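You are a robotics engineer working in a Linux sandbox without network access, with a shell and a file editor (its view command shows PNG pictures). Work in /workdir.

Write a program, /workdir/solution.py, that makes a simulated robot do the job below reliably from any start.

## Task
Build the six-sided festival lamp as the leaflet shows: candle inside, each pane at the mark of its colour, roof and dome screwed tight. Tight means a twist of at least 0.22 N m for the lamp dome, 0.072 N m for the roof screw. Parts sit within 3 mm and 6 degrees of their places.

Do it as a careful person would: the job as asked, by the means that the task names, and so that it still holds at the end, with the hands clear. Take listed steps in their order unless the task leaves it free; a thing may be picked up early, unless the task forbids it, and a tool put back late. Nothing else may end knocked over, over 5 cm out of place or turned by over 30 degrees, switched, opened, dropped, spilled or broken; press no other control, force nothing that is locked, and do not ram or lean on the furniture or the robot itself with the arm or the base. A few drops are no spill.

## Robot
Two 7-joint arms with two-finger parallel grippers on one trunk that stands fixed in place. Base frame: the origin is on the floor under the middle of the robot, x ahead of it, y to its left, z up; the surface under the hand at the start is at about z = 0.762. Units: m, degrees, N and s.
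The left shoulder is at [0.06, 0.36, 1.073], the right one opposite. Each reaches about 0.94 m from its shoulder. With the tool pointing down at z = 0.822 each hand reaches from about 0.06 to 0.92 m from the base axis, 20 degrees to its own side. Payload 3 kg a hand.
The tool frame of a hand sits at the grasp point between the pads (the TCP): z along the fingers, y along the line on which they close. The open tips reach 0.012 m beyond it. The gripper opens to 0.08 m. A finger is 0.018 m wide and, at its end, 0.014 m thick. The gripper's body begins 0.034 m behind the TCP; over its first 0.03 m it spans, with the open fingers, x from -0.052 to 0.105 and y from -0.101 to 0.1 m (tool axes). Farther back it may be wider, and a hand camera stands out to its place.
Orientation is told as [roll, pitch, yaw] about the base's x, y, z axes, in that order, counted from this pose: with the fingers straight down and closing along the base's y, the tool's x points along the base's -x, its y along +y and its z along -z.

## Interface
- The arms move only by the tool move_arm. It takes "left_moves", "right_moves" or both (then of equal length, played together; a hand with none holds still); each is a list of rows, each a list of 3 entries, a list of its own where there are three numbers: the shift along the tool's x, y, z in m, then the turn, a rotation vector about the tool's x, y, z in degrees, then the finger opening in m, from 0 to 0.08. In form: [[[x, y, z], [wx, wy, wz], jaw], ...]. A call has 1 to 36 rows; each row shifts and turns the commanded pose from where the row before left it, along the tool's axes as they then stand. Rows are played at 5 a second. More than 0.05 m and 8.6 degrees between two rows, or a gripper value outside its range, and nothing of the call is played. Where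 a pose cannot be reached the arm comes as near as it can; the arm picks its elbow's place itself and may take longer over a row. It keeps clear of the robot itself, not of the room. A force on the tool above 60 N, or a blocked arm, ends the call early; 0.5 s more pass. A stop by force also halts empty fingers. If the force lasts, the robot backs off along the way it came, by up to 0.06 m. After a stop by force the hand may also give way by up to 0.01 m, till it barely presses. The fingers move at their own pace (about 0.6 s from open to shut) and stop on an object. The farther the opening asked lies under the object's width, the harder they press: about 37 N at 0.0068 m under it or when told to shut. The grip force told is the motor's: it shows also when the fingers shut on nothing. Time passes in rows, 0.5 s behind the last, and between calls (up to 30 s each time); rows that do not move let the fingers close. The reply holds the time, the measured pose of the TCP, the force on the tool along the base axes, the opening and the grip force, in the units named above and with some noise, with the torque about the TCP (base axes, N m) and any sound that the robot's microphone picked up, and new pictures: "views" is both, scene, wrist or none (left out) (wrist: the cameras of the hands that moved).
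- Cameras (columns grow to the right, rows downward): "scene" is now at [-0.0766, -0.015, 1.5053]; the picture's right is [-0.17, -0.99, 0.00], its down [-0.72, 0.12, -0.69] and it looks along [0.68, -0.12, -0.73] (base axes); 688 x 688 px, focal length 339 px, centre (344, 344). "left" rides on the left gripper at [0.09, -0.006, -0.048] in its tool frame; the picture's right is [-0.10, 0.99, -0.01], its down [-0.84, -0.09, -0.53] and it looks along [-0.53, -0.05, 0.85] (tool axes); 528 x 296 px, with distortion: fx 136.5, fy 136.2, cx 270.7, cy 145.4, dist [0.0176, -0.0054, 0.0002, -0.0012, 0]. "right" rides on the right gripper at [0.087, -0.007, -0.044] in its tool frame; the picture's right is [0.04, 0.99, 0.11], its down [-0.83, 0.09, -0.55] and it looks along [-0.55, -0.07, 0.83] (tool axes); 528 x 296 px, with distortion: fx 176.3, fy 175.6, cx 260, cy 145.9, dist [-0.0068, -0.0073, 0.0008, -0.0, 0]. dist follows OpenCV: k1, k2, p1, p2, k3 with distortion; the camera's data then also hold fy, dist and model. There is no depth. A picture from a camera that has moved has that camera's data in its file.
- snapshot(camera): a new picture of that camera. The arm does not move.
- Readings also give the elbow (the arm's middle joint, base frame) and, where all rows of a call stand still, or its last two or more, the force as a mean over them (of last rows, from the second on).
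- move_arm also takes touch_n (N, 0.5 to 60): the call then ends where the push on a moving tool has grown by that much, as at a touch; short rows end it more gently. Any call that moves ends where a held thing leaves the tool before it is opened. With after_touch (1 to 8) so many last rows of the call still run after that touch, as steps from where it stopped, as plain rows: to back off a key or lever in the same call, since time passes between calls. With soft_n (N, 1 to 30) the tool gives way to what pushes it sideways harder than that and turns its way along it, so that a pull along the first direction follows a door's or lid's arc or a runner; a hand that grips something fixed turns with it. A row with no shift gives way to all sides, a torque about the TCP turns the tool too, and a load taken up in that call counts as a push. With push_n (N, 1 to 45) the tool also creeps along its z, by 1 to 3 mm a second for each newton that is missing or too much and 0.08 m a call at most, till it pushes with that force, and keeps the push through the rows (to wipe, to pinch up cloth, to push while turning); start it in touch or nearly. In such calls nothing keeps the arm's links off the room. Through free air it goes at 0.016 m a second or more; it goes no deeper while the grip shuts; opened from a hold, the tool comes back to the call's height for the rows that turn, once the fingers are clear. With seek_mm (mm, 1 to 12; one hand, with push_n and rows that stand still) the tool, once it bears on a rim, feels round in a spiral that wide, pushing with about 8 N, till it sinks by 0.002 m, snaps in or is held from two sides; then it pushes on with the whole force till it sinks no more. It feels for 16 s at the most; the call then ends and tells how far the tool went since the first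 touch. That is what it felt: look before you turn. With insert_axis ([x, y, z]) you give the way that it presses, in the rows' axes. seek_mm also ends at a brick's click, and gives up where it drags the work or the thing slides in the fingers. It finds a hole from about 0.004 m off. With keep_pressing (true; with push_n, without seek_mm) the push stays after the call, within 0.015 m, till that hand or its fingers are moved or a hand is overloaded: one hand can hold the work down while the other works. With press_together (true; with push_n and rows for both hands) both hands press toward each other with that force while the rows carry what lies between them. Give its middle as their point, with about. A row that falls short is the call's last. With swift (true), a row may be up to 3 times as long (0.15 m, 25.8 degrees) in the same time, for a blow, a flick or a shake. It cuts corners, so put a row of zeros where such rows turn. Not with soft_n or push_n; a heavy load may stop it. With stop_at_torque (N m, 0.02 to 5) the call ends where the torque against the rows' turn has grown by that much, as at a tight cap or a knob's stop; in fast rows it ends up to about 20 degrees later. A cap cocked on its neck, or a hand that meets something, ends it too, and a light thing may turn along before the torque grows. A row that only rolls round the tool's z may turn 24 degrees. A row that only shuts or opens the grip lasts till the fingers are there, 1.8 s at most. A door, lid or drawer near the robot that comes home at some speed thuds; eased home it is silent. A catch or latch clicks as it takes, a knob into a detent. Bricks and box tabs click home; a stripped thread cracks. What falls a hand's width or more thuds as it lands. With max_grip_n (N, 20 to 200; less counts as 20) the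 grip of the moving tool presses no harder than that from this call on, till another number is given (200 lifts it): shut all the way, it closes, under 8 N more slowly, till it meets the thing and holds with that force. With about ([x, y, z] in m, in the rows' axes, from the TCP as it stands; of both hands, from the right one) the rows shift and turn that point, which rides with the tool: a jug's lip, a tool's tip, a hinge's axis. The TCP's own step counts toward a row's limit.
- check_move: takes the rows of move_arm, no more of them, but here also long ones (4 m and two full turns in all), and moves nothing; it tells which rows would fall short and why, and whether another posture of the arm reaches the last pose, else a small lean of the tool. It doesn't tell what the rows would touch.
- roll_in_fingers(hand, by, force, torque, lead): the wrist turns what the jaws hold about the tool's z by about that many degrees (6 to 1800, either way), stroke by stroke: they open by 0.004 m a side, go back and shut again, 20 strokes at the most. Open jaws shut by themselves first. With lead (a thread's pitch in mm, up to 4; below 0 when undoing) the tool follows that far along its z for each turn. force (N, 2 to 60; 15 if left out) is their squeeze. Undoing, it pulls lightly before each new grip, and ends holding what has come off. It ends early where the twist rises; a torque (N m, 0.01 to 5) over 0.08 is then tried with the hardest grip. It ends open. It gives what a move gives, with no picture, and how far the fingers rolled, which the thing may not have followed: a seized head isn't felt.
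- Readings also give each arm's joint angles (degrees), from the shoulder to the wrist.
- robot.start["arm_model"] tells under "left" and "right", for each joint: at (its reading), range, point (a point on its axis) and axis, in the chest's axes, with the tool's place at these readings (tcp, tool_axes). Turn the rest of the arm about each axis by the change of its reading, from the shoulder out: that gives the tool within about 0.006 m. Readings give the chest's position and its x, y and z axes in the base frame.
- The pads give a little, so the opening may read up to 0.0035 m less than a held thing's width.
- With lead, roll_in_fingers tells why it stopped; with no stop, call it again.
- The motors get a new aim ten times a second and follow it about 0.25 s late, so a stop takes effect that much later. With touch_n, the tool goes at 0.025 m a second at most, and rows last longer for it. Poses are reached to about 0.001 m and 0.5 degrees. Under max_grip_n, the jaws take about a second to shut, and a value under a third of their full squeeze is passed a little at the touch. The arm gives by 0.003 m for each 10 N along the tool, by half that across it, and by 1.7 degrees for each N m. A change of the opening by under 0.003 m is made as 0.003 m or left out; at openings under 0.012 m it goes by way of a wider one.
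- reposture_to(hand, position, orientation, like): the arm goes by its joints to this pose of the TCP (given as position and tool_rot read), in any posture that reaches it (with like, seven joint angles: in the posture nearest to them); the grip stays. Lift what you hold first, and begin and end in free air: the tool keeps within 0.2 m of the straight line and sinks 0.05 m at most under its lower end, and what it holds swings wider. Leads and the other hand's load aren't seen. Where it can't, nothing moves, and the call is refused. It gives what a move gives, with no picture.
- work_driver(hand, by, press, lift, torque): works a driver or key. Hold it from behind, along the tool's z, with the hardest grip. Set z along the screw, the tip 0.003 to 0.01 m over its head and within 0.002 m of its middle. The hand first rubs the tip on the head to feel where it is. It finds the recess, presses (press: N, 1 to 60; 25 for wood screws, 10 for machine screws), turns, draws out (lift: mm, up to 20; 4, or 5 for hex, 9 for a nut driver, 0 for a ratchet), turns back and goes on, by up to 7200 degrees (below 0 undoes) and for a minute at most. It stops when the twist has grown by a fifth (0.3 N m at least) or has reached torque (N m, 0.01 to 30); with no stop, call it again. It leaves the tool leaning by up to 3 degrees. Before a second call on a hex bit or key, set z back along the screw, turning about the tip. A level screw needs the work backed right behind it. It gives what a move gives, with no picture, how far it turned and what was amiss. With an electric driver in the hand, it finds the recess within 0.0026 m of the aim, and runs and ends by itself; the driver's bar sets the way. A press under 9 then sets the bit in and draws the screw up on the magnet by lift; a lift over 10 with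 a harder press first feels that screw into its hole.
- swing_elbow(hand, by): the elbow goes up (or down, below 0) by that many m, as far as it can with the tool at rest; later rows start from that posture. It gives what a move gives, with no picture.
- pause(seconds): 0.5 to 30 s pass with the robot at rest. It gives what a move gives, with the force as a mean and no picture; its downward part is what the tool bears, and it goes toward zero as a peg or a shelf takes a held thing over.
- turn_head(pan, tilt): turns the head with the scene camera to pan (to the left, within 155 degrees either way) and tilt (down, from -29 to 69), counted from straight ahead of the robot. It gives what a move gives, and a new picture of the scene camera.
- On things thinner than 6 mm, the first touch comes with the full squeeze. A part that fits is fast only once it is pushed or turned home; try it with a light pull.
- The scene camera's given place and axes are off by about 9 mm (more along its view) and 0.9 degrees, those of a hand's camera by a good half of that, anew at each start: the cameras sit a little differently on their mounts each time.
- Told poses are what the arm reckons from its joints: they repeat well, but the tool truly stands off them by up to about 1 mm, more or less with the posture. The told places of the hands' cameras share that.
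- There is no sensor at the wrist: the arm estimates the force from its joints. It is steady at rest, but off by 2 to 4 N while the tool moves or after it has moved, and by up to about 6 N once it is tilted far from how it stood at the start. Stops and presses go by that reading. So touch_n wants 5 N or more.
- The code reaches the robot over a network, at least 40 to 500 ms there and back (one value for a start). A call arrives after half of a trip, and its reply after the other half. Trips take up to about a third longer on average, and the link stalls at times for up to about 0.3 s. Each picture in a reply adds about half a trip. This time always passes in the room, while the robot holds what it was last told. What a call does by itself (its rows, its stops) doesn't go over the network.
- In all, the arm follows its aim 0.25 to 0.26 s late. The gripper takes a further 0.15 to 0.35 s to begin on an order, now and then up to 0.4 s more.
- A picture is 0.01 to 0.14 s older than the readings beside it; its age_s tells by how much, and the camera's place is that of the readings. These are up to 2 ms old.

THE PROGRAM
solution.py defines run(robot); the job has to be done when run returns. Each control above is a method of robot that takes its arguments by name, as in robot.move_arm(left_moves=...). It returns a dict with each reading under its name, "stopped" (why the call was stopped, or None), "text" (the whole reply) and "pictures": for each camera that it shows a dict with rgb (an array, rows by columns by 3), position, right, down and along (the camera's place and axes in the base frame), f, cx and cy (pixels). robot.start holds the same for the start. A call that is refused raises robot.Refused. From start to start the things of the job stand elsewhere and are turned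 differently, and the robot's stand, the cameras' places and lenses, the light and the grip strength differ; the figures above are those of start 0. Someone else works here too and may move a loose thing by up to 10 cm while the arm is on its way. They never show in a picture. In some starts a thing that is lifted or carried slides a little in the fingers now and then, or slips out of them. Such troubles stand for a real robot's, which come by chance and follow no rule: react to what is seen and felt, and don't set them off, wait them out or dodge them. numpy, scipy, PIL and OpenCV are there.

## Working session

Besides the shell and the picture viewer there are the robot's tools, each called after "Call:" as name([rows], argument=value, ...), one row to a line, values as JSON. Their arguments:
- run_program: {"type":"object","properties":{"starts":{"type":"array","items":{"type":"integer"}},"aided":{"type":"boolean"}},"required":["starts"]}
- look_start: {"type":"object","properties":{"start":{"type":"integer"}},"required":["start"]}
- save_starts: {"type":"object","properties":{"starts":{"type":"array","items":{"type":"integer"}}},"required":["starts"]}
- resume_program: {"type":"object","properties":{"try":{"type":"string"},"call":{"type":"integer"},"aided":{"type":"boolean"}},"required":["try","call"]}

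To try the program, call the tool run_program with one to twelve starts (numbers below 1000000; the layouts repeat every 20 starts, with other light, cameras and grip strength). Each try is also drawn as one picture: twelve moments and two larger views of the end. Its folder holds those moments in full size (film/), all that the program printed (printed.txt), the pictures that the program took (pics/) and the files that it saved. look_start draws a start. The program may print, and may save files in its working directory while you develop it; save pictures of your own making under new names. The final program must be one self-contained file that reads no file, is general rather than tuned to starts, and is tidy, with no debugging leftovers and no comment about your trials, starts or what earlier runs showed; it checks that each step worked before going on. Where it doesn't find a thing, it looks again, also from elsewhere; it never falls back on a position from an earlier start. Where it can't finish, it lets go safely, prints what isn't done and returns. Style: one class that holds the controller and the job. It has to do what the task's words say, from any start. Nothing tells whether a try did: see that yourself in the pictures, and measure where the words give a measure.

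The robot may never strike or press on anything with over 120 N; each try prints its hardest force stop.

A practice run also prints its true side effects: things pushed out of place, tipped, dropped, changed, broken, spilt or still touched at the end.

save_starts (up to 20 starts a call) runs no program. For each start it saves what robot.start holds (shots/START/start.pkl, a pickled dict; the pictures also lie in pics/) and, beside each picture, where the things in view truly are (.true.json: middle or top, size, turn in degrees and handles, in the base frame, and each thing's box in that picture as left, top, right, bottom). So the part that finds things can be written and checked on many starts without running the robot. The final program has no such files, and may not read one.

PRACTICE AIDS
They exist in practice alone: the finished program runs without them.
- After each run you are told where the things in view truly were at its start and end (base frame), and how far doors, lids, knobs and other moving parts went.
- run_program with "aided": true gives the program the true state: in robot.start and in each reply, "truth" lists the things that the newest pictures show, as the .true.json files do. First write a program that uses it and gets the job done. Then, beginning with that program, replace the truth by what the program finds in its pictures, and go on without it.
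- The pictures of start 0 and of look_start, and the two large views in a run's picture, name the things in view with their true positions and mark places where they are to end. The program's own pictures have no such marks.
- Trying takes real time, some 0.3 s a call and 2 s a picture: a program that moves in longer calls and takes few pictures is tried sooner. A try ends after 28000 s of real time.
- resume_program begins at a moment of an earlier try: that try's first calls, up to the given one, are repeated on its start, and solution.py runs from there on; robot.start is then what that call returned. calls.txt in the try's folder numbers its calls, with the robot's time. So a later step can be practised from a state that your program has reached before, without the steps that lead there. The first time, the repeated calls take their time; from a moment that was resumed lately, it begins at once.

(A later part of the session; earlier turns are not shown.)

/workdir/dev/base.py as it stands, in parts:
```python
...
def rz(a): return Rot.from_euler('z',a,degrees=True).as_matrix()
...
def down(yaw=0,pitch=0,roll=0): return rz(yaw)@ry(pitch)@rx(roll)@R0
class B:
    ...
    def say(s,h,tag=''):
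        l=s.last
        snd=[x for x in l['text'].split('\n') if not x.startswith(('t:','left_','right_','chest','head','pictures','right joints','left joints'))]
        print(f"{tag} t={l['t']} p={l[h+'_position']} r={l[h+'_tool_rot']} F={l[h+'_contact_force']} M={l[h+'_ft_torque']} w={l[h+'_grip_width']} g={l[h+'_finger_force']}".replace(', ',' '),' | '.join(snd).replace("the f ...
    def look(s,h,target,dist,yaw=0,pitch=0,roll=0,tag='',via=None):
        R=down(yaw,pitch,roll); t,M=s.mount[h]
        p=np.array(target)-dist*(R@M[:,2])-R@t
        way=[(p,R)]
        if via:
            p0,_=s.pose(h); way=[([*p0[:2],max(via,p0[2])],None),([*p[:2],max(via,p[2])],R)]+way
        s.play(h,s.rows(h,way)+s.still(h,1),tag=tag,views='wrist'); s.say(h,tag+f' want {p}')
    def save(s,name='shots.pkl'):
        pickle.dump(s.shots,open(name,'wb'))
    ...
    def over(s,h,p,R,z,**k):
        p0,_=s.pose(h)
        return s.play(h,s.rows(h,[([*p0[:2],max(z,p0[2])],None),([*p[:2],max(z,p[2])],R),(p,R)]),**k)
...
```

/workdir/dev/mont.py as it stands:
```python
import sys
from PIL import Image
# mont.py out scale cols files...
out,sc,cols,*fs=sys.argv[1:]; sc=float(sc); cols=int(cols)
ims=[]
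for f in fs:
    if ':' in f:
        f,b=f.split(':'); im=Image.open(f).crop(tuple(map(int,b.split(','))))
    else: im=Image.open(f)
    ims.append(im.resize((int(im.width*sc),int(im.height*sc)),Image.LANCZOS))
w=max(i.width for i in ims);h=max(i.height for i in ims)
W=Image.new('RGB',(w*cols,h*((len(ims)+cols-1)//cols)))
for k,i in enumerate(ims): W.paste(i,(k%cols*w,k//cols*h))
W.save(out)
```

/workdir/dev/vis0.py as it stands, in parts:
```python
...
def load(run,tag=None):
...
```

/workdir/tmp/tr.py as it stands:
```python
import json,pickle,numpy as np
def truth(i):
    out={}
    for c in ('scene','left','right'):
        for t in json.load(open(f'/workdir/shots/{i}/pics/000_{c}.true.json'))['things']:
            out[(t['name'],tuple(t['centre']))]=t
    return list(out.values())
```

```bash
cd /workdir && cat > tmp/c.py <<'EOF'
from tr import *
import collections
sz=collections.defaultdict(set)
for i in list(range(20))+list(range(100,120)):
    for t in truth(i):
        if 'size' in t: sz[t['name'][-14:]].add(tuple(t['size']))
print(dict(sz))
for i in (3,103,4,104):
    print(i,[(t['name'][:8],t['centre'],t.get('yaw')) for t in truth(i) if any(k in t['name'] for k in ('red m','frame','candle','lamp roof','screw ','block'))])
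for i in range(20):
    s=pickle.load(open(f'/workdir/shots/{i}/start.pkl','rb')); T=truth(i); f=[t for t in T if t['name']=='lamp frame'][0]
    a=np.radians(f['yaw']+90); R=np.array([[np.cos(a),np.sin(a)],[-np.sin(a),np.cos(a)]])
    rel=lambda n:[((R@(np.array(t['centre'])-f['centre'])[:2])*1000).round().astype(int).tolist()+[round(t['yaw']-f['yaw'])] for t in T if t['name']==n]
    print(i,f['centre'][:2],f['foot_top_z'][0],np.round(s['left_position'],2),np.round(s['right_position'],2),'scr',[r[:2] for r in rel('roof screw')],'blk',rel('tool block'),'leaf',rel('festival lamp leaflet'),'brd',rel('lamp board'))
EOF
cd tmp && python3 c.py
```

```text
{'ue mosaic pane': {(0.051, 0.004, 0.104)}, 'ed mosaic pane': {(0.051, 0.004, 0.104)}, 'ow mosaic pane': {(0.051, 0.004, 0.104)}, 'battery candle': {(0.038, 0.038, 0.096)}, 'lamp roof': {(0.159, 0.138, 0.037)}, 'roof screw': {(0.009, 0.009, 0.013)}, 'lamp dome': {(0.088, 0.088, 0.07)}, 'ss screwdriver': {(0.042, 0.042, 0.134)}, 'lamp frame': {(0.176, 0.152, 0.122)}, 'lamp board': {(0.8, 0.32, 0.028)}, 'tool block': {(0.105, 0.07, 0.07)}, 'l lamp leaflet': {(0.431, 0.198, 0.281), (0.437, 0.2, 0.259), (0.437, 0.2, 0.283), (0.423, 0.194, 0.28), (0.433, 0.199, 0.286), (0.437, 0.2, 0.272), (0.437, 0.2, 0.287), (0.433, 0.199, 0.279), (0.429, 0.197, 0.262), (0.423, 0.194, 0.281), (0.433, 0.199, 0.281), (0.437, 0.2, 0.284)}}
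3 [('red mosa', [0.647, 0.232, 0.858], -101.0), ('red mosa', [0.68, 0.102, 0.858], 5.0), ('battery ', [0.536, -0.209, 0.854], -28.0), ('lamp roo', [0.509, -0.346, 0.824], -123.0), ('tool blo', [0.67, -0.401, 0.841], -89.0), ('lamp fra', [0.599, -0.068, 0.867], -89.0)]
103 [('red mosa', [0.647, 0.232, 0.858], -101.0), ('red mosa', [0.68, 0.102, 0.858], 5.0), ('battery ', [0.536, -0.209, 0.854], -28.0), ('lamp roo', [0.509, -0.346, 0.824], -123.0), ('lamp fra', [0.599, -0.067, 0.867], -89.0), ('tool blo', [0.67, -0.401, 0.841], -89.0)]
4 [('red mosa', [0.384, 0.167, 0.843], -94.0), ('red mosa', [0.491, 0.164, 0.843], -10.0), ('battery ', [0.451, -0.268, 0.839], 19.0), ('lamp roo', [0.39, -0.375, 0.81], 60.0), ('tool blo', [0.552, -0.465, 0.826], -93.0), ('lamp fra', [0.503, -0.127, 0.852], -93.0)]
104 [('red mosa', [0.384, 0.167, 0.843], -94.0), ('red mosa', [0.491, 0.164, 0.843], -10.0), ('battery ', [0.451, -0.268, 0.839], 19.0), ('lamp roo', [0.39, -0.375, 0.81], 60.0), ('tool blo', [0.552, -0.465, 0.826], -93.0), ('lamp fra', [0.503, -0.127, 0.852], -93.0)]
0 [0.606, -0.124] 0.772 [0.63 0.2  1.11] [ 0.49 -0.28  1.03] scr [[-145, -129], [-145, -159]] blk [] leaf [] brd [[-20, 0, 0]]
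1 [0.654, -0.052] 0.746 [0.5  0.25 1.11] [ 0.55 -0.27  1.11] scr [] blk [[68, -334, 0]] leaf [] brd [[-20, 1, 0]]
2 [0.496, -0.085] 0.797 [0.58 0.1  1.06] [ 0.51 -0.34  1.15] scr [] blk [[64, -335, 0]] leaf [[304, 16, 0]] brd [[-20, 0, 0]]
3 [0.599, -0.068] 0.806 [0.57 0.2  1.06] [ 0.61 -0.26  1.09] scr [[-145, -129], [-145, -159]] blk [[65, -334, 0]] leaf [] brd []
4 [0.503, -0.127] 0.791 [0.59 0.15 1.14] [ 0.6  -0.31  1.09] scr [] blk [[67, -335, 0]] leaf [[302, 75, 7]] brd [[-20, 0, 0]]
5 [0.489, -0.059] 0.789 [0.52 0.16 1.1 ] [ 0.46 -0.24  1.08] scr [[-144, -129], [-144, -159]] blk [[65, -335, 0]] leaf [] brd []
6 [0.63, -0.153] 0.75 [0.41 0.04 1.1 ] [ 0.4  -0.34  1.01] scr [] blk [[62, -303, -1]] leaf [] brd [[-20, -7, -1]]
7 [0.57, -0.185] 0.811 [0.64 0.11 1.12] [ 0.45 -0.4   1.09] scr [[-175, -127]] blk [[63, -335, 0]] leaf [[293, 71, 5]] brd [[-20, 0, 0]]
8 [0.534, -0.122] 0.801 [0.62 0.14 1.14] [ 0.52 -0.29  1.1 ] scr [[-164, -120]] blk [[62, -336, 0]] leaf [] brd [[-20, 0, 0]]
9 [0.548, -0.199] 0.754 [0.6  0.1  1.09] [ 0.54 -0.41  1.03] scr [[-145, -131], [-144, -161]] blk [[65, -336, 0]] leaf [] brd []
10 [0.629, -0.003] 0.734 [0.59 0.36 1.02] [ 0.52 -0.18  1.01] scr [[-146, -129], [-146, -159]] blk [[63, -335, 0]] leaf [] brd []
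11 [0.648, -0.101] 0.813 [0.6  0.19 1.14] [ 0.58 -0.28  1.14] scr [[-164, -133]] blk [[64, -335, 0]] leaf [] brd [[-20, 0, 0]]
12 [0.534, -0.031] 0.791 [0.48 0.21 1.05] [ 0.49 -0.24  1.1 ] scr [] blk [[61, -303, 0]] leaf [[297, -81, 3]] brd [[-20, -7, 0]]
13 [0.51, -0.022] 0.814 [0.49 0.27 1.11] [ 0.58 -0.23  1.15] scr [] blk [[62, -335, 0]] leaf [[302, -25, -3]] brd [[-20, 0, 0]]
14 [0.494, -0.071] 0.79 [0.64 0.17 1.15] [ 0.51 -0.27  1.16] scr [[-145, -130], [-144, -160]] blk [[66, -335, 0]] leaf [] brd []
15 [0.477, 0.031] 0.725 [0.51 0.29 1.03] [ 0.51 -0.2   1.04] scr [[-146, -159]] blk [[63, -335, 0]] leaf [[277, 94, 1]] brd [[-20, 0, 0]]
16 [0.564, 0.03] 0.794 [0.6  0.3  1.14] [ 0.51 -0.12  1.14] scr [] blk [[66, -335, 0]] leaf [[279, -58, -2]] brd [[-20, 0, 0]]
17 [0.597, -0.054] 0.745 [0.63 0.19 1.01] [ 0.56 -0.28  1.01] scr [[-149, -142], [-152, -168]] blk [[45, -320, -5]] leaf [] brd [[-13, -4, 4]]
18 [0.587, -0.015] 0.765 [0.57 0.23 1.03] [ 0.52 -0.19  1.08] scr [[-166, -124]] blk [[59, -312, -1]] leaf [] brd [[-20, -9, -1]]
19 [0.609, -0.038] 0.758 [0.53 0.19 1.04] [ 0.61 -0.25  1.06] scr [[-146, -129], [-146, -159]] blk [[64, -335, 0]] leaf [] brd []
```

```bash
cd /workdir && df -h . | tail -1 && du -sh runs && python3 - <<'EOF'
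import pickle,numpy as np,glob
from PIL import Image
S=pickle.load(open('runs/017_start14/shots.pkl','rb'))
for c in('scene','right'):
    fs=sorted(glob.glob(f'runs/017_start14/pics/*_{c}.png')); L=[s for s in S if s['cam']==c]
    print(len(fs),len(L),[int(abs(np.array(Image.open(f)).astype(int)-s['rgb']).max()) for f,s in zip(fs,L)])
s=pickle.load(open('shots/14/start.pkl','rb')); print(s['arm_model']); print({k:v for k,v in s['pictures']['scene'].items() if k!='rgb'}); print({k:v for k,v in s['pictures']['left'].items() if k!='rgb'}); print(s['text'][-900:]); print(list(s))
EOF
cat > dev/e14.py <<'EOF'
def run(robot):
    b=B(robot); T=list(b.truth)
    g=lambda n:[t for t in T if t['name']==n][0]
    F=np.array(g('lamp frame')['centre']); z0=g('lamp frame')['foot_top_z'][0]; fy=g('lamp frame')['yaw']+90; F[2]=z0
    W=lambda *p:F+rz(fy)@np.array(p)/1000
    b.say=lambda h,tag='':('out of reach' in b.last['text'] or b.last['stopped']) and print(h,tag,b.last['text'][-200:])
    try:
        for h,s in(('left',1),('right',-1)): b.over(h,W(-50,s*360,320),down(0),z0+.32); b.say(h)
        for h,s in(('left',1),('right',-1)):
            b.look(h,W(-20,s*220,40),.33,fy,tag='survey')
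            for yaw,pitch,roll,jaw in((0,20,0,80),(0,-20,0,60),(60,0,0,40),(-60,0,0,20),(-120,0,0,60),(-175,0,0,80)):
                b.jaw[h]=jaw/1000; b.look(h,W(0,0,60),.25,fy+s*yaw,pitch,roll,tag='frame')
            b.look(h,W(-20,s*220,40),.33,fy-s*170,tag='survey',via=z0+.27)
            b.look(h,W(-20,s*220,40),.33,fy-s*90,tag='survey')
            b.over(h,W(-50,s*360,320),down(-s*60),z0+.32); b.say(h)
        if abs(F[0]-.494)<.001:
            r=robot.check_move(right_moves=[[[0,0,.1],[0,0,200],.08],[[0,.9,0],[0,0,0],.08]]); print({k:v for k,v in r.items()})
            r=robot.check_move(right_moves=[[[0,0,.01],[0,0,20],.08]]); print({k:v for k,v in r.items()})
    finally: b.save()
EOF
cat dev/base.py dev/e14.py > solution.py
```

```text
/dev/vda        252G  1.8G   80G   3% /
238M	runs
1 1 [0]
6 6 [0, 0, 0, 0, 0, 0]
{'left': {'at': [12.62, 9.36, 5.41, 95.59, -0.89, 75.12, 18.1], 'range': [[-164.0, 164.0], [-99.0, 99.0], [-164.0, 164.0], [6.0, 174.0], [-164.0, 164.0], [-33.0, 179.0], [-209.0, 119.0]], 'point': [[0.06, 0.36, 0.0], [0.06, 0.36, 0.0], [0.1101, 0.3488, 0.3118], [0.1875, 0.3235, 0.2984], [0.5606, 0.2023, 0.2794], [0.5606, 0.2023, 0.2794], [0.6442, 0.1748, 0.1724]], 'axis': [[0.0, 0.0, -1.0], [0.2185, 0.9758, 0.0], [-0.1587, 0.0355, -0.9867], [0.3083, 0.9512, -0.0153], [-0.9181, 0.3017, 0.2572], [0.3121, 0.95, -0.0002], [0.0005, 0.0001, 1.0]], 'slides': [False, False, False, False, False, False, False], 'tcp': [0.6441, 0.1748, 0.0724], 'tool_axes': [[-1.0, 0.0015, 0.0005], [0.0015, 1.0, -0.0001], [-0.0005, -0.0001, -1.0]]}, 'right': {'at': [6.06, -17.48, 5.12, 124.86, 1.65, 72.54, 10.47], 'range': [[-164.0, 164.0], [-99.0, 99.0], [-164.0, 164.0], [6.0, 174.0], [-164.0, 164.0], [-33.0, 179.0], [-209.0, 119.0]], 'point': [[0.06, -0.36, 0.0], [0.06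, -0.36, 0.0], [-0.0344, -0.37, 0.3014], [0.0428, -0.3544, 0.3261], [0.4269, -0.2811, 0.2897], [0.4269, -0.2811, 0.2897], [0.5135, -0.2651, 0.1827]], 'axis': [[0.0, 0.0, 1.0], [-0.1056, 0.9944, 0.0], [-0.2987, -0.0317, 0.9538], [-0.1898, 0.9815, -0.0268], [0.9382, 0.1733, -0.2997], [-0.1814, 0.9834, 0.0006], [0.0001, 0.0006, -1.0]], 'slides': [False, False, False, False, False, False, False], 'tcp': [0.5135, -0.265, 0.0827], 'tool_axes': [[-1.0, 0.0004, -0.0001], [0.0004, 1.0, 0.0006], [0.0001, 0.0006, -1.0]]}}
{'position': array([-0.0809, -0.0149,  1.4992]), 'right': array([-0.176 , -0.9844,  0.    ]), 'down': array([-0.7626,  0.1364, -0.6324]), 'along': array([ 0.6225, -0.1113, -0.7747]), 'f': 316.3, 'cx': 344.0, 'cy': 344.0, 'age_s': 0.116}
{'position': array([0.5557, 0.1688, 1.1921]), 'right': array([ 0.01  ,  0.9997, -0.0227]), 'down': array([0.86  , 0.003 , 0.5101]), 'along': array([ 0.5101, -0.0247, -0.8598]), 'f': 122.8, 'cx': 272.6, 'cy': 145.7, 'fy': 122.5, 'dist': array([ 0.0017,  0.0012,  0.0003, -0.0014,  0.    ]), 'model': 'radial', 'age_s': 0.104}
t: 0.0
left_position: [0.6441, 0.1747, 1.1454]
left_tool_rot: [0.0, 0.0, -0.1]
left_contact_force: [0.0, 0.0, 0.0]
left_ft_torque: [0.0, 0.0, 0.0]
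left_grip_width: 0.0799
left_finger_force: 0.1
left_joint angles: [12.6, 9.4, 5.4, 95.6, -0.9, 75.1, 18.1]
left_elbow: [0.1881, 0.323, 1.371]
right_position: [0.5135, -0.2652, 1.1558]
right_tool_rot: [0.0, 0.0, 0.0]
right_contact_force: [0.0, 0.0, 0.0]
right_ft_torque: [0.0, 0.0, 0.0]
right_grip_width: 0.0799
right_finger_force: 0.0
right_joint angles: [6.1, -17.5, 5.1, 124.9, 1.6, 72.5, 10.5]
right_elbow: [0.043, -0.3538, 1.399]
chest position: [-0.0, -0.0001, 1.0729]
chest axes: [[1.0, -0.0003, 0.0], [0.0003, 1.0, 0.0], [0.0, 0.0, 1.0]]
head pan, tilt: [-10.1, 50.8]
['stopped', 'text', 't', 'left_position', 'left_tool_rot', 'left_contact_force', 'left_ft_torque', 'left_grip_width', 'left_finger_force', 'left_joint angles', 'left_elbow', 'right_position', 'right_tool_rot', 'right_contact_force', 'right_ft_torque', 'right_grip_width', 'right_finger_force', 'right_joint angles', 'right_elbow', 'chest position', 'chest axes', 'head pan, tilt', 'pictures', 'arm_model']
```

Call:
run_program(starts=[1,6,7,9,14,15,17,10], aided=true)

```text
start 1: the program ran to its end; ended at 54 s after 22 calls; force stops 0; side effects: none; picture: runs/025_start1/film.png
truly, at the start (base frame, m): blue mosaic pane middle [0.727, 0.238, 0.798], turned 178.0 degrees; yellow mosaic pane middle [0.52, 0.126, 0.798], turned 78.0 degrees; red mosaic pane middle [0.643, 0.123, 0.798], turned -3.0 degrees; blue mosaic pane middle [0.726, 0.118, 0.798], turned 146.0 degrees; yellow mosaic pane middle [0.561, 0.238, 0.798], turned 162.0 degrees; red mosaic pane middle [0.637, 0.239, 0.798], turned -91.0 degrees; battery candle middle [0.589, -0.2, 0.794], turned 171.0 degrees; lamp roof middle [0.56, -0.351, 0.764], turned -39.0 degrees; lamp dome middle [0.731, -0.244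, 0.781], turned -8.0 degrees; electric cross screwdriver middle [0.715, -0.388, 0.905], turned -91.0 degrees; way bar (green end pushed in: it drives in; red: o middle [0.71, -0.388, 0.854], slid to 0.005 (shut -0.005, open 0.005); tool block middle [0.716, -0.387, 0.781], turned -91.0 degrees; lamp frame middle [0.654, -0.052, 0.807], turned -91.0 degrees; lamp board middle [0.634, -0.051, 0.75], turned -91.0 degrees
truly, at the end (base frame, m): blue mosaic pane middle [0.727, 0.238, 0.798], turned 178.0 degrees; yellow mosaic pane middle [0.52, 0.126, 0.798], turned 78.0 degrees; red mosaic pane middle [0.643, 0.123, 0.798], turned -3.0 degrees; blue mosaic pane middle [0.726, 0.118, 0.798], turned 146.0 degrees; yellow mosaic pane middle [0.561, 0.238, 0.798], turned 162.0 degrees; red mosaic pane middle [0.637, 0.239, 0.798], turned -91.0 degrees; battery candle middle [0.589, -0.2, 0.794], turned 171.0 degrees; lamp roof middle [0.56, -0.351, 0.764], turned -39.0 degrees; lamp dome middle [0.731, -0.244, 0.781], turned -8.0 degrees; electric cross screwdriver middle [0.715, -0.388, 0.905], turned -91.0 degrees; way bar (green end pushed in: it drives in; red: o middle [0.71, -0.388, 0.854], slid to 0.005 (shut -0.005, open 0.005); tool block middle [0.716, -0.387, 0.781], turned -91.0 degrees
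truly, parts that move: way bar (green end pushed in: it drives in; red: o slides from -5 (shut) to 5 (open) mm: 5 at the start, 5 to 5 on the way, 5 at the end; electric cross screwdriver shaft turns from 0 (shut) to 360 (open) degrees: -0 at the start, -0 to -0 on the way, -0 at the end

start 6: the program ran to its end; ended at 57 s after 22 calls; force stops 0; side effects: none; picture: runs/025_start6/film.png
truly, at the start (base frame, m): blue mosaic pane middle [0.692, 0.124, 0.802], turned 74.0 degrees; red mosaic pane middle [0.622, 0.13, 0.802], turned 172.0 degrees; yellow mosaic pane middle [0.527, 0.014, 0.802], turned -10.0 degrees; blue mosaic pane middle [0.607, 0.013, 0.802], turned -12.0 degrees; red mosaic pane middle [0.686, 0.005, 0.802], turned 170.0 degrees; yellow mosaic pane middle [0.543, 0.136, 0.802], turned 12.0 degrees; battery candle middle [0.54, -0.289, 0.798], turned -174.0 degrees; lamp roof middle [0.517, -0.487, 0.769], turned 172.0 degrees; lamp dome middle [0.714, -0.321, 0.785], turned -99.0 degrees; electric cross screwdriver middle [0.679, -0.455, 0.909], turned -94.0 degrees; way bar (green end pushed in: it drives in; red: o middle [0.675, -0.456, 0.858], slid to 0.005 (shut -0.005, open 0.005); lamp frame middle [0.63, -0.153, 0.811], turned -92.0 degrees; tool block middle [0.681, -0.458, 0.785], turned -93.0 degrees; lamp board middle [0.61, -0.159, 0.754], turned -93.0 degrees
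truly, at the end (base frame, m): blue mosaic pane middle [0.692, 0.124, 0.802], turned 74.0 degrees; red mosaic pane middle [0.622, 0.13, 0.802], turned 172.0 degrees; yellow mosaic pane middle [0.527, 0.014, 0.802], turned -10.0 degrees; blue mosaic pane middle [0.607, 0.013, 0.802], turned -12.0 degrees; red mosaic pane middle [0.686, 0.005, 0.802], turned 170.0 degrees; yellow mosaic pane middle [0.543, 0.136, 0.802], turned 12.0 degrees; battery candle middle [0.54, -0.289, 0.798], turned -174.0 degrees; lamp roof middle [0.517, -0.487, 0.769], turned 172.0 degrees; lamp dome middle [0.714, -0.321, 0.785], turned -99.0 degrees; electric cross screwdriver middle [0.679, -0.455, 0.909], turned -94.0 degrees; way bar (green end pushed in: it drives in; red: o middle [0.675, -0.456, 0.858], slid to 0.005 (shut -0.005, open 0.005); tool block middle [0.681, -0.458, 0.785], turned -93.0 degrees
truly, parts that move: way bar (green end pushed in: it drives in; red: o slides from -5 (shut) to 5 (open) mm: 5 at the start, 5 to 5 on the way, 5 at the end; electric cross screwdriver shaft turns from 0 (shut) to 360 (open) degrees: 0.1 at the start, 0.1 to 0.1 on the way, 0.1 at the end
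left frame want [ 0.6161 -0.134   0.9795]  allow a turn about the tool's z of: [250.0, -80.0]
chest position: [-0.0001, 0.0002, 1.073]
chest axes: [[1.0, 0.0, 0.0001], [0.0, 1.0, -0.0001], [-0.0001, 0.0001, 1.0]]
head pan, tilt: [-15.6, 46.6]
left frame want [ 0.7025 -0.1677  0.9643] 932]
left joints allow a turn about the tool's z of: [100.0, -230.0]
chest position: [-0.0, 0.0001, 1.073]
chest axes: [[1.0, 0.0, 0.0], [0.0, 1.0, 0.0], [0.0, 0.0, 1.0]]
head pan, tilt: [-15.6, 46.6]
left survey want [0.7401 0.0623 1.007 ] 932]
left joints allow a turn about the tool's z of: [100.0, -230.0]
chest position: [-0.0, 0.0001, 1.073]
chest axes: [[1.0, 0.0, 0.0], [0.0, 1.0, 0.0], [0.0, 0.0, 1.0]]
head pan, tilt: [-15.6, 46.6]

start 7: the program ran to its end; ended at 56 s after 22 calls; force stops 0; side effects: none; picture: runs/025_start7/film.png
truly, at the start (base frame, m): yellow mosaic pane middle [0.557, 0.105, 0.863], turned -161.0 degrees; red mosaic pane middle [0.465, -0.013, 0.863], turned 157.0 degrees; blue mosaic pane middle [0.66, 0.103, 0.863], turned 84.0 degrees; yellow mosaic pane middle [0.562, -0.01, 0.863], turned 4.0 degrees; red mosaic pane middle [0.456, 0.087, 0.863], turned 92.0 degrees; blue mosaic pane middle [0.625, -0.002, 0.863], turned -93.0 degrees; battery candle middle [0.482, -0.341, 0.859], turned 1.0 degrees; lamp roof middle [0.452, -0.489, 0.829], turned -127.0 degrees; roof screw middle [0.393, -0.309, 0.817], turned 101.0 degrees; lamp dome middle [0.642, -0.401, 0.846], turned 117.0 degrees; electric cross screwdriver middle [0.628, -0.523, 0.97], turned -91.0 degrees; way bar (green end pushed in: it drives in; red: o middle [0.623, -0.522, 0.919], slid to 0.005 (shut -0.005, open 0.005); tool block middle [0.627, -0.521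, 0.846], turned -91.0 degrees; lamp frame middle [0.57, -0.185, 0.872], turned -91.0 degrees; lamp board middle [0.55, -0.185, 0.815], turned -91.0 degrees; festival lamp leaflet middle [0.864, -0.119, 0.943], turned -86.0 degrees
truly, at the end (base frame, m): yellow mosaic pane middle [0.557, 0.105, 0.863], turned -161.0 degrees; red mosaic pane middle [0.465, -0.013, 0.863], turned 157.0 degrees; blue mosaic pane middle [0.66, 0.103, 0.863], turned 84.0 degrees; yellow mosaic pane middle [0.562, -0.01, 0.863], turned 4.0 degrees; red mosaic pane middle [0.456, 0.087, 0.863], turned 92.0 degrees; blue mosaic pane middle [0.625, -0.002, 0.863], turned -93.0 degrees; battery candle middle [0.482, -0.341, 0.859], turned 1.0 degrees; lamp roof middle [0.452, -0.489, 0.829], turned -127.0 degrees; lamp dome middle [0.642, -0.401, 0.846], turned 117.0 degrees; electric cross screwdriver middle [0.628, -0.523, 0.97], turned -91.0 degrees; way bar (green end pushed in: it drives in; red: o middle [0.623, -0.522, 0.919], slid to 0.005 (shut -0.005, open 0.005); tool block middle [0.627, -0.521, 0.846], turned -91.0 degrees
truly, parts that move: way bar (green end pushed in: it drives in; red: o slides from -5 (shut) to 5 (open) mm: 5 at the start, 5 to 5 on the way, 5 at the end; electric cross screwdriver shaft turns from 0 (shut) to 360 (open) degrees: 0 at the start, 0 to 0 on the way, 0 at the end
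left frame want [ 0.5654 -0.1874  1.0413] 9]
left joints allow a turn about the tool's z of: [260.0, -70.0]
chest position: [0.0001, -0.0001, 1.073]
chest axes: [[1.0, 0.0, 0.0], [0.0, 1.0, 0.0], [0.0, 0.0, 1.0]]
head pan, tilt: [-18.8, 46.7]
left survey want [0.6632 0.0583 1.0722] 9]
left joints allow a turn about the tool's z of: [80.0, -250.0]
chest position: [0.0001, -0.0001, 1.073]
chest axes: [[1.0, 0.0, 0.0], [0.0, 1.0, 0.0], [0.0, 0.0, 1.0]]
head pan, tilt: [-18.8, 46.7]

start 9: the program ran to its end; ended at 54 s after 22 calls; force stops 0; side effects: none; picture: runs/025_start9/film.png
truly, at the start (base frame, m): yellow mosaic pane middle [0.631, 0.082, 0.806], turned -7.0 degrees; blue mosaic pane middle [0.462, 0.099, 0.806], turned 25.0 degrees; red mosaic pane middle [0.527, -0.006, 0.806], turned 93.0 degrees; yellow mosaic pane middle [0.632, -0.036, 0.806], turned 30.0 degrees; blue mosaic pane middle [0.552, 0.091, 0.806], turned -17.0 degrees; red mosaic pane middle [0.452, -0.021, 0.806], turned -29.0 degrees; battery candle middle [0.441, -0.338, 0.802], turned 87.0 degrees; lamp roof middle [0.409, -0.509, 0.772], turned 144.0 degrees; roof screw middle [0.392, -0.317, 0.769], turned 101.0 degrees; roof screw middle [0.39, -0.347, 0.769], turned -118.0 degrees; lamp dome middle [0.567, -0.414, 0.789], turned -165.0 degrees; electric cross screwdriver middle [0.583, -0.539, 0.913], turned -95.0 degrees; way bar (green end pushed in: it drives in; red: o middle [0.579, -0.538, 0.862], slid to 0.005 (shut -0.005, open 0.005); electric cross screwdriver shaft middle [0.584, -0.539, 0.809], turned to 0.0 degrees (shut 0.0, open 360.0); tool block middle [0.584, -0.539, 0.789], turned -95.0 degrees; lamp frame middle [0.548, -0.199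, 0.815], turned -95.0 degrees
truly, at the end (base frame, m): yellow mosaic pane middle [0.631, 0.082, 0.806], turned -7.0 degrees; blue mosaic pane middle [0.462, 0.099, 0.806], turned 25.0 degrees; red mosaic pane middle [0.527, -0.006, 0.806], turned 93.0 degrees; yellow mosaic pane middle [0.632, -0.036, 0.806], turned 30.0 degrees; blue mosaic pane middle [0.552, 0.091, 0.806], turned -17.0 degrees; red mosaic pane middle [0.452, -0.021, 0.806], turned -29.0 degrees; battery candle middle [0.441, -0.338, 0.802], turned 87.0 degrees; lamp roof middle [0.409, -0.509, 0.772], turned 144.0 degrees; lamp dome middle [0.567, -0.414, 0.789], turned -165.0 degrees; electric cross screwdriver middle [0.583, -0.539, 0.913], turned -95.0 degrees; way bar (green end pushed in: it drives in; red: o middle [0.579, -0.538, 0.862], slid to 0.005 (shut -0.005, open 0.005); tool block middle [0.584, -0.539, 0.789], turned -95.0 degrees
truly, parts that move: way bar (green end pushed in: it drives in; red: o slides from -5 (shut) to 5 (open) mm: 5 at the start, 5 to 5 on the way, 5 at the end; electric cross screwdriver shaft turns from 0 (shut) to 360 (open) degrees: 0 at the start, 0 to 0 on the way, 0 at the end

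start 14: the program ran to its end; ended at 53 s after 24 calls; force stops 0; side effects: none; picture: runs/025_start14/film.png
truly, at the start (base frame, m): red mosaic pane middle [0.57, 0.097, 0.842], turned 170.0 degrees; blue mosaic pane middle [0.574, 0.216, 0.842], turned 17.0 degrees; yellow mosaic pane middle [0.494, 0.098, 0.842], turned -1.0 degrees; red mosaic pane middle [0.39, 0.103, 0.842], turned 15.0 degrees; blue mosaic pane middle [0.484, 0.219, 0.842], turned 167.0 degrees; yellow mosaic pane middle [0.404, 0.225, 0.842], turned 168.0 degrees; battery candle middle [0.402, -0.202, 0.838], turned 104.0 degrees; lamp roof middle [0.375, -0.369, 0.808], turned 145.0 degrees; roof screw middle [0.345, -0.196, 0.805], turned 113.0 degrees; roof screw middle [0.344, -0.226, 0.805], turned 66.0 degrees; lamp dome middle [0.532, -0.292, 0.825], turned 41.0 degrees; electric cross screwdriver middle [0.547, -0.409, 0.949], turned -92.0 degrees; way bar (green end pushed in: it drives in; red: o middle [0.542, -0.408, 0.898], slid to 0.005 (shut -0.005, open 0.005); electric cross screwdriver shaft middle [0.548, -0.408, 0.845], turned to -0.0 degrees (shut 0.0, open 360.0); tool block middle [0.548, -0.408, 0.825], turned -92.0 degrees; lamp frame middle [0.494, -0.071, 0.851], turned -92.0 degrees
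truly, at the end (base frame, m): red mosaic pane middle [0.57, 0.097, 0.842], turned 170.0 degrees; blue mosaic pane middle [0.574, 0.216, 0.842], turned 17.0 degrees; yellow mosaic pane middle [0.494, 0.098, 0.842], turned -1.0 degrees; red mosaic pane middle [0.39, 0.103, 0.842], turned 15.0 degrees; blue mosaic pane middle [0.484, 0.219, 0.842], turned 167.0 degrees; yellow mosaic pane middle [0.404, 0.225, 0.842], turned 168.0 degrees; battery candle middle [0.402, -0.202, 0.838], turned 104.0 degrees; lamp roof middle [0.375, -0.369, 0.808], turned 145.0 degrees; lamp dome middle [0.532, -0.292, 0.825], turned 41.0 degrees; electric cross screwdriver middle [0.547, -0.409, 0.949], turned -92.0 degrees; way bar (green end pushed in: it drives in; red: o middle [0.542, -0.408, 0.898], slid to 0.005 (shut -0.005, open 0.005); tool block middle [0.548, -0.408, 0.825], turned -92.0 degrees
truly, parts that move: way bar (green end pushed in: it drives in; red: o slides from -5 (shut) to 5 (open) mm: 5 at the start, 5 to 5 on the way, 5 at the end; electric cross screwdriver shaft turns from 0 (shut) to 360 (open) degrees: -0 at the start, -0 to -0 on the way, -0 at the end
'size': [0.088, 0.088, 0.07], 'yaw': 41.0, 'tilt': 0, 'foot_top_z': [0.79, 0.86]}, {'name': 'electric cross screwdriver', 'centre': [0.547, -0.409, 0.949], 'size': [0.042, 0.042, 0.134], 'yaw': -92.0, 'tilt': 0, 'foot_top_z': [0.882, 1.016]}, {'name': 'way bar (green end pushed in: it drives in; red: o', 'centre': [0.542, -0.408, 0.898], 'moves': 'slides', 'axis': [-1.0, 0.03, -0.01], 'now': 0.005, 'shut_open': [-0.005, 0.005]}, {'name': 'tool block', 'centre': [0.548, -0.408, 0.825], 'size': [0.105, 0.07, 0.07], 'yaw': -92.0, 'tilt': 0, 'foot_top_z': [0.79, 0.86]}], 'pictures': {}}
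{'stopped': None, 'text': 'every row is in reach', 'every row is in reach': '', 'truth': [{'name': 'red mosaic pane', 'centre': [0.57, 0.097, 0.842], 'size': [0.051, 0.004, 0.104], 'yaw': 170.0, 'tilt': 0, 'foot_top_z': [0.79, 0.894]}, {'name': 'blue mosaic pane', 'centre': [0.574, 0.216, 0.842], 'size': [0.051, 0.004, 0.104], 'yaw': 17.0, 'tilt': 0, 'foot_top_z': [0.79, 0.894]}, {'name': 'yellow mosaic pane', 'centre': [0.494, 0.098, 0.842], 'size': [0.051, 0.004, 0.104], 'yaw': -1.0, 'tilt': 0, 'foot_top_z': [0.79, 0.894]}, {'name': 'red mosaic pane', 'centre': [0.39, 0.103, 0.842], 'size': [0.051, 0.004, 0.104], 'yaw': 15.0, 'tilt': 0, 'foot_top_z': [0.79, 0.894]}, {'name': 'blue mosaic pane', 'centre': [0.484, 0.219, 0.842], 'size': [0.051, 0.004, 0.104], 'yaw': 167.0, 'tilt': 0, 'foot_top_z': [0.79, 0.894]}, {'name': 'yellow mosaic pane', 'centre': [0.404, 0.225, 0.842], 'size': [0.051, 0.004, 0.104], 'yaw': 168.0, 'tilt': 0, 'foot_top_z': [0.79, 0.894]}, {'name': 'battery candle', 'centre': [0.402, -0.202, 0.838], 'size': [0.038, 0.038, 0.096], 'yaw': 104.0, 'tilt': 0, 'foot_top_z': [0.79, 0.886]}, {'name': 'lamp roof', 'centre': [0.375, -0.369, 0.808], 'size': [0.159, 0.138, 0.037], 'yaw': 145.0, 'tilt': 0, 'foot_top_z': [0.79, 0.827]}, {'name': 'lamp dome', 'centre': [0.532, -0.292, 0.825], 'size': [0.088, 0.088, 0.07], 'yaw': 41.0, 'tilt': 0, 'foot_top_z': [0.79, 0.86]}, {'name': 'electric cross screwdriver', 'centre': [0.547, -0.409, 0.949], 'size': [0.042, 0.042, 0.134], 'yaw': -92.0, 'tilt': 0, 'foot_top_z': [0.882, 1.016]}, {'name': 'way bar (green end pushed in: it drives in; red: o', 'centre': [0.542, -0.408, 0.898], 'moves': 'slides', 'axis': [-1.0, 0.03, -0.01], 'now': 0.005, 'shut_open': [-0.005, 0.005]}, {'name': 'tool block', 'centre': [0.548, -0.408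, 0.825], 'size': [0.105, 0.07, 0.07], 'yaw': -92.0, 'tilt': 0, 'foot_top_z': [0.79, 0.86]}], 'pictures': {}}

start 15: the program ran to its end; ended at 56 s after 22 calls; force stops 0; side effects: none; picture: runs/025_start15/film.png
truly, at the start (base frame, m): blue mosaic pane middle [0.517, 0.327, 0.777], turned -163.0 degrees; red mosaic pane middle [0.421, 0.196, 0.777], turned -86.0 degrees; yellow mosaic pane middle [0.35, 0.189, 0.777], turned -147.0 degrees; blue mosaic pane middle [0.354, 0.308, 0.777], turned 173.0 degrees; red mosaic pane middle [0.501, 0.212, 0.777], turned 151.0 degrees; yellow mosaic pane middle [0.428, 0.318, 0.777], turned 167.0 degrees; battery candle middle [0.422, -0.116, 0.773], turned 170.0 degrees; lamp roof middle [0.376, -0.301, 0.743], turned 64.0 degrees; roof screw middle [0.348, -0.142, 0.74], turned -84.0 degrees; lamp dome middle [0.576, -0.162, 0.76], turned 55.0 degrees; electric cross screwdriver middle [0.574, -0.297, 0.884], turned -84.0 degrees; way bar (green end pushed in: it drives in; red: o middle [0.569, -0.297, 0.833], slid to 0.005 (shut -0.005, open 0.005); tool block middle [0.575, -0.296, 0.76], turned -84.0 degrees; festival lamp leaflet middle [0.743, 0.153, 0.844], turned -83.0 degrees; lamp frame middle [0.477, 0.031, 0.786], turned -84.0 degrees; lamp board middle [0.457, 0.029, 0.729], turned -84.0 degrees
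truly, at the end (base frame, m): blue mosaic pane middle [0.517, 0.327, 0.777], turned -163.0 degrees; red mosaic pane middle [0.421, 0.196, 0.777], turned -86.0 degrees; yellow mosaic pane middle [0.35, 0.189, 0.777], turned -147.0 degrees; blue mosaic pane middle [0.354, 0.308, 0.777], turned 173.0 degrees; red mosaic pane middle [0.501, 0.212, 0.777], turned 151.0 degrees; yellow mosaic pane middle [0.428, 0.318, 0.777], turned 167.0 degrees; battery candle middle [0.422, -0.116, 0.773], turned 170.0 degrees; lamp roof middle [0.376, -0.301, 0.743], turned 64.0 degrees; lamp dome middle [0.576, -0.162, 0.76], turned 55.0 degrees; electric cross screwdriver middle [0.574, -0.297, 0.884], turned -84.0 degrees; way bar (green end pushed in: it drives in; red: o middle [0.569, -0.297, 0.833], slid to 0.005 (shut -0.005, open 0.005); tool block middle [0.575, -0.296, 0.76], turned -84.0 degrees
truly, parts that move: way bar (green end pushed in: it drives in; red: o slides from -5 (shut) to 5 (open) mm: 5 at the start, 5 to 5 on the way, 5 at the end; electric cross screwdriver shaft turns from 0 (shut) to 360 (open) degrees: 0 at the start, 0 to 0 on the way, 0 at the end

start 17: the program ran to its end; ended at 65 s after 22 calls; force stops 0; side effects: none; picture: runs/025_start17/film.png
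truly, at the start (base frame, m): yellow mosaic pane middle [0.494, 0.114, 0.797], turned -90.0 degrees; red mosaic pane middle [0.563, 0.225, 0.797], turned 105.0 degrees; blue mosaic pane middle [0.505, 0.235, 0.797], turned -171.0 degrees; yellow mosaic pane middle [0.658, 0.23, 0.797], turned -168.0 degrees; red mosaic pane middle [0.677, 0.107, 0.8], turned -90.0 degrees; blue mosaic pane middle [0.584, 0.114, 0.797], turned -90.0 degrees; battery candle middle [0.547, -0.223, 0.793], turned -54.0 degrees; lamp roof middle [0.49, -0.361, 0.763], turned -62.0 degrees; roof screw middle [0.438, -0.185, 0.751], turned 124.0 degrees; roof screw middle [0.434, -0.211, 0.751], turned 119.0 degrees; lamp dome middle [0.699, -0.254, 0.78], turned -68.0 degrees; electric cross screwdriver middle [0.617, -0.376, 0.904], turned -125.0 degrees; way bar (green end pushed in: it drives in; red: o middle [0.614, -0.374, 0.853], slid to 0.005 (shut -0.005, open 0.005); tool block middle [0.62, -0.376, 0.78], turned -99.0 degrees; lamp frame middle [0.597, -0.054, 0.806], turned -94.0 degrees; lamp board middle [0.584, -0.057, 0.749], turned -90.0 degrees
truly, at the end (base frame, m): yellow mosaic pane middle [0.494, 0.114, 0.797], turned -90.0 degrees; red mosaic pane middle [0.563, 0.225, 0.797], turned 105.0 degrees; blue mosaic pane middle [0.505, 0.235, 0.797], turned -171.0 degrees; yellow mosaic pane middle [0.658, 0.23, 0.797], turned -168.0 degrees; red mosaic pane middle [0.677, 0.107, 0.8], turned -90.0 degrees; blue mosaic pane middle [0.584, 0.114, 0.797], turned -90.0 degrees; battery candle middle [0.547, -0.223, 0.793], turned -54.0 degrees; lamp roof middle [0.49, -0.361, 0.763], turned -62.0 degrees; lamp dome middle [0.699, -0.254, 0.78], turned -68.0 degrees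; electric cross screwdriver middle [0.617, -0.376, 0.904], turned -125.0 degrees; way bar (green end pushed in: it drives in; red: o middle [0.614, -0.374, 0.853], slid to 0.005 (shut -0.005, open 0.005); tool block middle [0.62, -0.376, 0.78], turned -99.0 degrees
truly, parts that move: way bar (green end pushed in: it drives in; red: o slides from -5 (shut) to 5 (open) mm: 5 at the start, 5 to 5 on the way, 5 at the end; electric cross screwdriver shaft turns from 0 (shut) to 360 (open) degrees: -0 at the start, -0 to -0 on the way, -0 at the end

start 10: the program ran to its end; ended at 52 s after 22 calls; force stops 0; side effects: none; picture: runs/025_start10/film.png
truly, at the start (base frame, m): yellow mosaic pane middle [0.615, 0.291, 0.786], turned 11.0 degrees; blue mosaic pane middle [0.7, 0.167, 0.786], turned 177.0 degrees; red mosaic pane middle [0.684, 0.29, 0.786], turned -12.0 degrees; yellow mosaic pane middle [0.622, 0.165, 0.786], turned 169.0 degrees; blue mosaic pane middle [0.52, 0.168, 0.786], turned -10.0 degrees; red mosaic pane middle [0.53, 0.287, 0.786], turned 14.0 degrees; battery candle middle [0.557, -0.171, 0.782], turned 11.0 degrees; lamp roof middle [0.551, -0.279, 0.752], turned 164.0 degrees; roof screw middle [0.483, -0.132, 0.749], turned 165.0 degrees; roof screw middle [0.483, -0.162, 0.749], turned 24.0 degrees; lamp dome middle [0.662, -0.207, 0.769], turned -108.0 degrees; electric cross screwdriver middle [0.691, -0.339, 0.893], turned -90.0 degrees; way bar (green end pushed in: it drives in; red: o middle [0.687, -0.339, 0.842], slid to 0.005 (shut -0.005, open 0.005); electric cross screwdriver shaft middle [0.692, -0.338, 0.789], turned to 0.0 degrees (shut 0.0, open 360.0); lamp frame middle [0.629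, -0.003, 0.795], turned -90.0 degrees; tool block middle [0.692, -0.338, 0.769], turned -90.0 degrees
truly, at the end (base frame, m): yellow mosaic pane middle [0.615, 0.291, 0.786], turned 11.0 degrees; blue mosaic pane middle [0.7, 0.167, 0.786], turned 177.0 degrees; red mosaic pane middle [0.684, 0.29, 0.786], turned -12.0 degrees; yellow mosaic pane middle [0.622, 0.165, 0.786], turned 169.0 degrees; blue mosaic pane middle [0.52, 0.168, 0.786], turned -10.0 degrees; red mosaic pane middle [0.53, 0.287, 0.786], turned 14.0 degrees; battery candle middle [0.557, -0.171, 0.782], turned 11.0 degrees; lamp roof middle [0.551, -0.279, 0.752], turned 164.0 degrees; lamp dome middle [0.662, -0.207, 0.769], turned -108.0 degrees; electric cross screwdriver middle [0.691, -0.339, 0.893], turned -90.0 degrees; way bar (green end pushed in: it drives in; red: o middle [0.687, -0.339, 0.842], slid to 0.005 (shut -0.005, open 0.005); tool block middle [0.692, -0.338, 0.769], turned -90.0 degrees
truly, parts that move: way bar (green end pushed in: it drives in; red: o slides from -5 (shut) to 5 (open) mm: 5 at the start, 5 to 5 on the way, 5 at the end; electric cross screwdriver shaft turns from 0 (shut) to 360 (open) degrees: 0 at the start, 0 to 0 on the way, 0 at the end
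```

```bash
cd /workdir
python3 - <<'EOF'
import pickle,numpy as np,re
for k in (1,6,7,9,10,14,15,17):
    S=pickle.load(open(f'runs/025_start{k}/shots.pkl','rb')); T={}
    for s in S:
        for t in s['truth']: T[t['name'],tuple(np.round(t['centre'],2))]=t
    print(k,[(t['name'][:10],t['centre'],t.get('yaw'),t['tilt'],t['foot_top_z']) for t in T.values() if (t.get('tilt') and 'leaf' not in t['name']) or 'roof screw' in t['name']], [s['f'] for s in S[:3]])
t=open('runs/025_start14/printed.txt').read(); print(t[:t.index("'truth'")])
EOF
ls runs/025_start17/pics/*.png | tr '\n' ' '; P=runs/025_start17/pics; python3 dev/mont.py tmp/m.png 1.5 2 $(ls $P/*left.png | sed -n '2p;10p') $(ls $P/*right.png | sed -n '2p;10p') $(ls runs/025_start7/pics/*right.png | sed -n '2p;10p')
```

```text
1 [('roof screw', [0.508, -0.21, 0.761], -91.0, 0, [0.755, 0.768]), ('roof screw', [0.508, -0.18, 0.761], -91.0, 0, [0.755, 0.768])] [267.9, 113.3, 138.1]
6 [('electric c', [0.679, -0.455, 0.909], -94.0, 2, [0.841, 0.977]), ('roof screw', [0.464, -0.257, 0.757], 51.0, 0, [0.75, 0.763]), ('roof screw', [0.456, -0.316, 0.757], 149.0, 0, [0.75, 0.763])] [318.3, 198.1, 131.4]
7 [('roof screw', [0.393, -0.309, 0.817], 101.0, 0, [0.811, 0.824]), ('electric c', [0.628, -0.523, 0.97], -91.0, 1, [0.902, 1.037]), ('roof screw', [0.442, -0.337, 0.817], -129.0, 0, [0.811, 0.824])] [351.3, 142.7, 116.8]
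9 [('roof screw', [0.392, -0.317, 0.769], 101.0, 0, [0.763, 0.776]), ('roof screw', [0.39, -0.347, 0.769], -118.0, 0, [0.763, 0.776]), ('electric c', [0.583, -0.539, 0.913], -95.0, 1, [0.845, 0.98])] [345.6, 162.1, 133.7]
10 [('roof screw', [0.483, -0.132, 0.749], 165.0, 0, [0.743, 0.756]), ('roof screw', [0.483, -0.162, 0.749], 24.0, 0, [0.743, 0.756])] [330.6, 165.9, 134.7]
14 [('roof screw', [0.345, -0.196, 0.805], 113.0, 0, [0.799, 0.812]), ('roof screw', [0.344, -0.226, 0.805], 66.0, 0, [0.799, 0.812])] [316.3, 215.6, 122.8]
15 [('roof screw', [0.348, -0.142, 0.74], -84.0, 0, [0.734, 0.747]), ('electric c', [0.574, -0.297, 0.884], -84.0, 1, [0.816, 0.951]), ('roof screw', [0.33, -0.095, 0.74], 63.0, 5, [0.733, 0.747])] [260.6, 150.6, 175.6]
17 [('red mosaic', [0.677, 0.107, 0.8], -90.0, 9, [0.745, 0.855]), ('roof screw', [0.438, -0.185, 0.751], 124.0, 0, [0.745, 0.758]), ('roof screw', [0.434, -0.211, 0.751], 119.0, 0, [0.745, 0.758]), ('electric c', [0.617, -0.376, 0.904], -125.0, 2, [0.836, 0.971])] [286.8, 117.7, 142.6]
{'stopped': None, 'text': 'right hand would fall short: row 2 (row 2: the arm is stretched; short by 0.437 m and 0.0 degrees; no clear posture reaches the last pose from here)', 'right hand would fall short': 'row 2 (row 2: the arm is stretched; short by 0.437 m and 0.0 degrees; no clear posture reaches the last pose from here)', 
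runs/025_start17/pics/000_left.png runs/025_start17/pics/000_right.png runs/025_start17/pics/000_scene.png runs/025_start17/pics/003_left.png runs/025_start17/pics/005_left.png runs/025_start17/pics/006_left.png runs/025_start17/pics/008_left.png runs/025_start17/pics/009_left.png runs/025_start17/pics/011_left.png runs/025_start17/pics/012_left.png runs/025_start17/pics/014_left.png runs/025_start17/pics/015_left.png runs/025_start17/pics/018_right.png runs/025_start17/pics/019_right.png runs/025_start17/pics/021_right.png runs/025_start17/pics/022_right.png runs/025_start17/pics/024_right.png runs/025_start17/pics/025_right.png runs/025_start17/pics/027_right.png runs/025_start17/pics/028_right.png runs/025_start17/pics/030_right.png 
```

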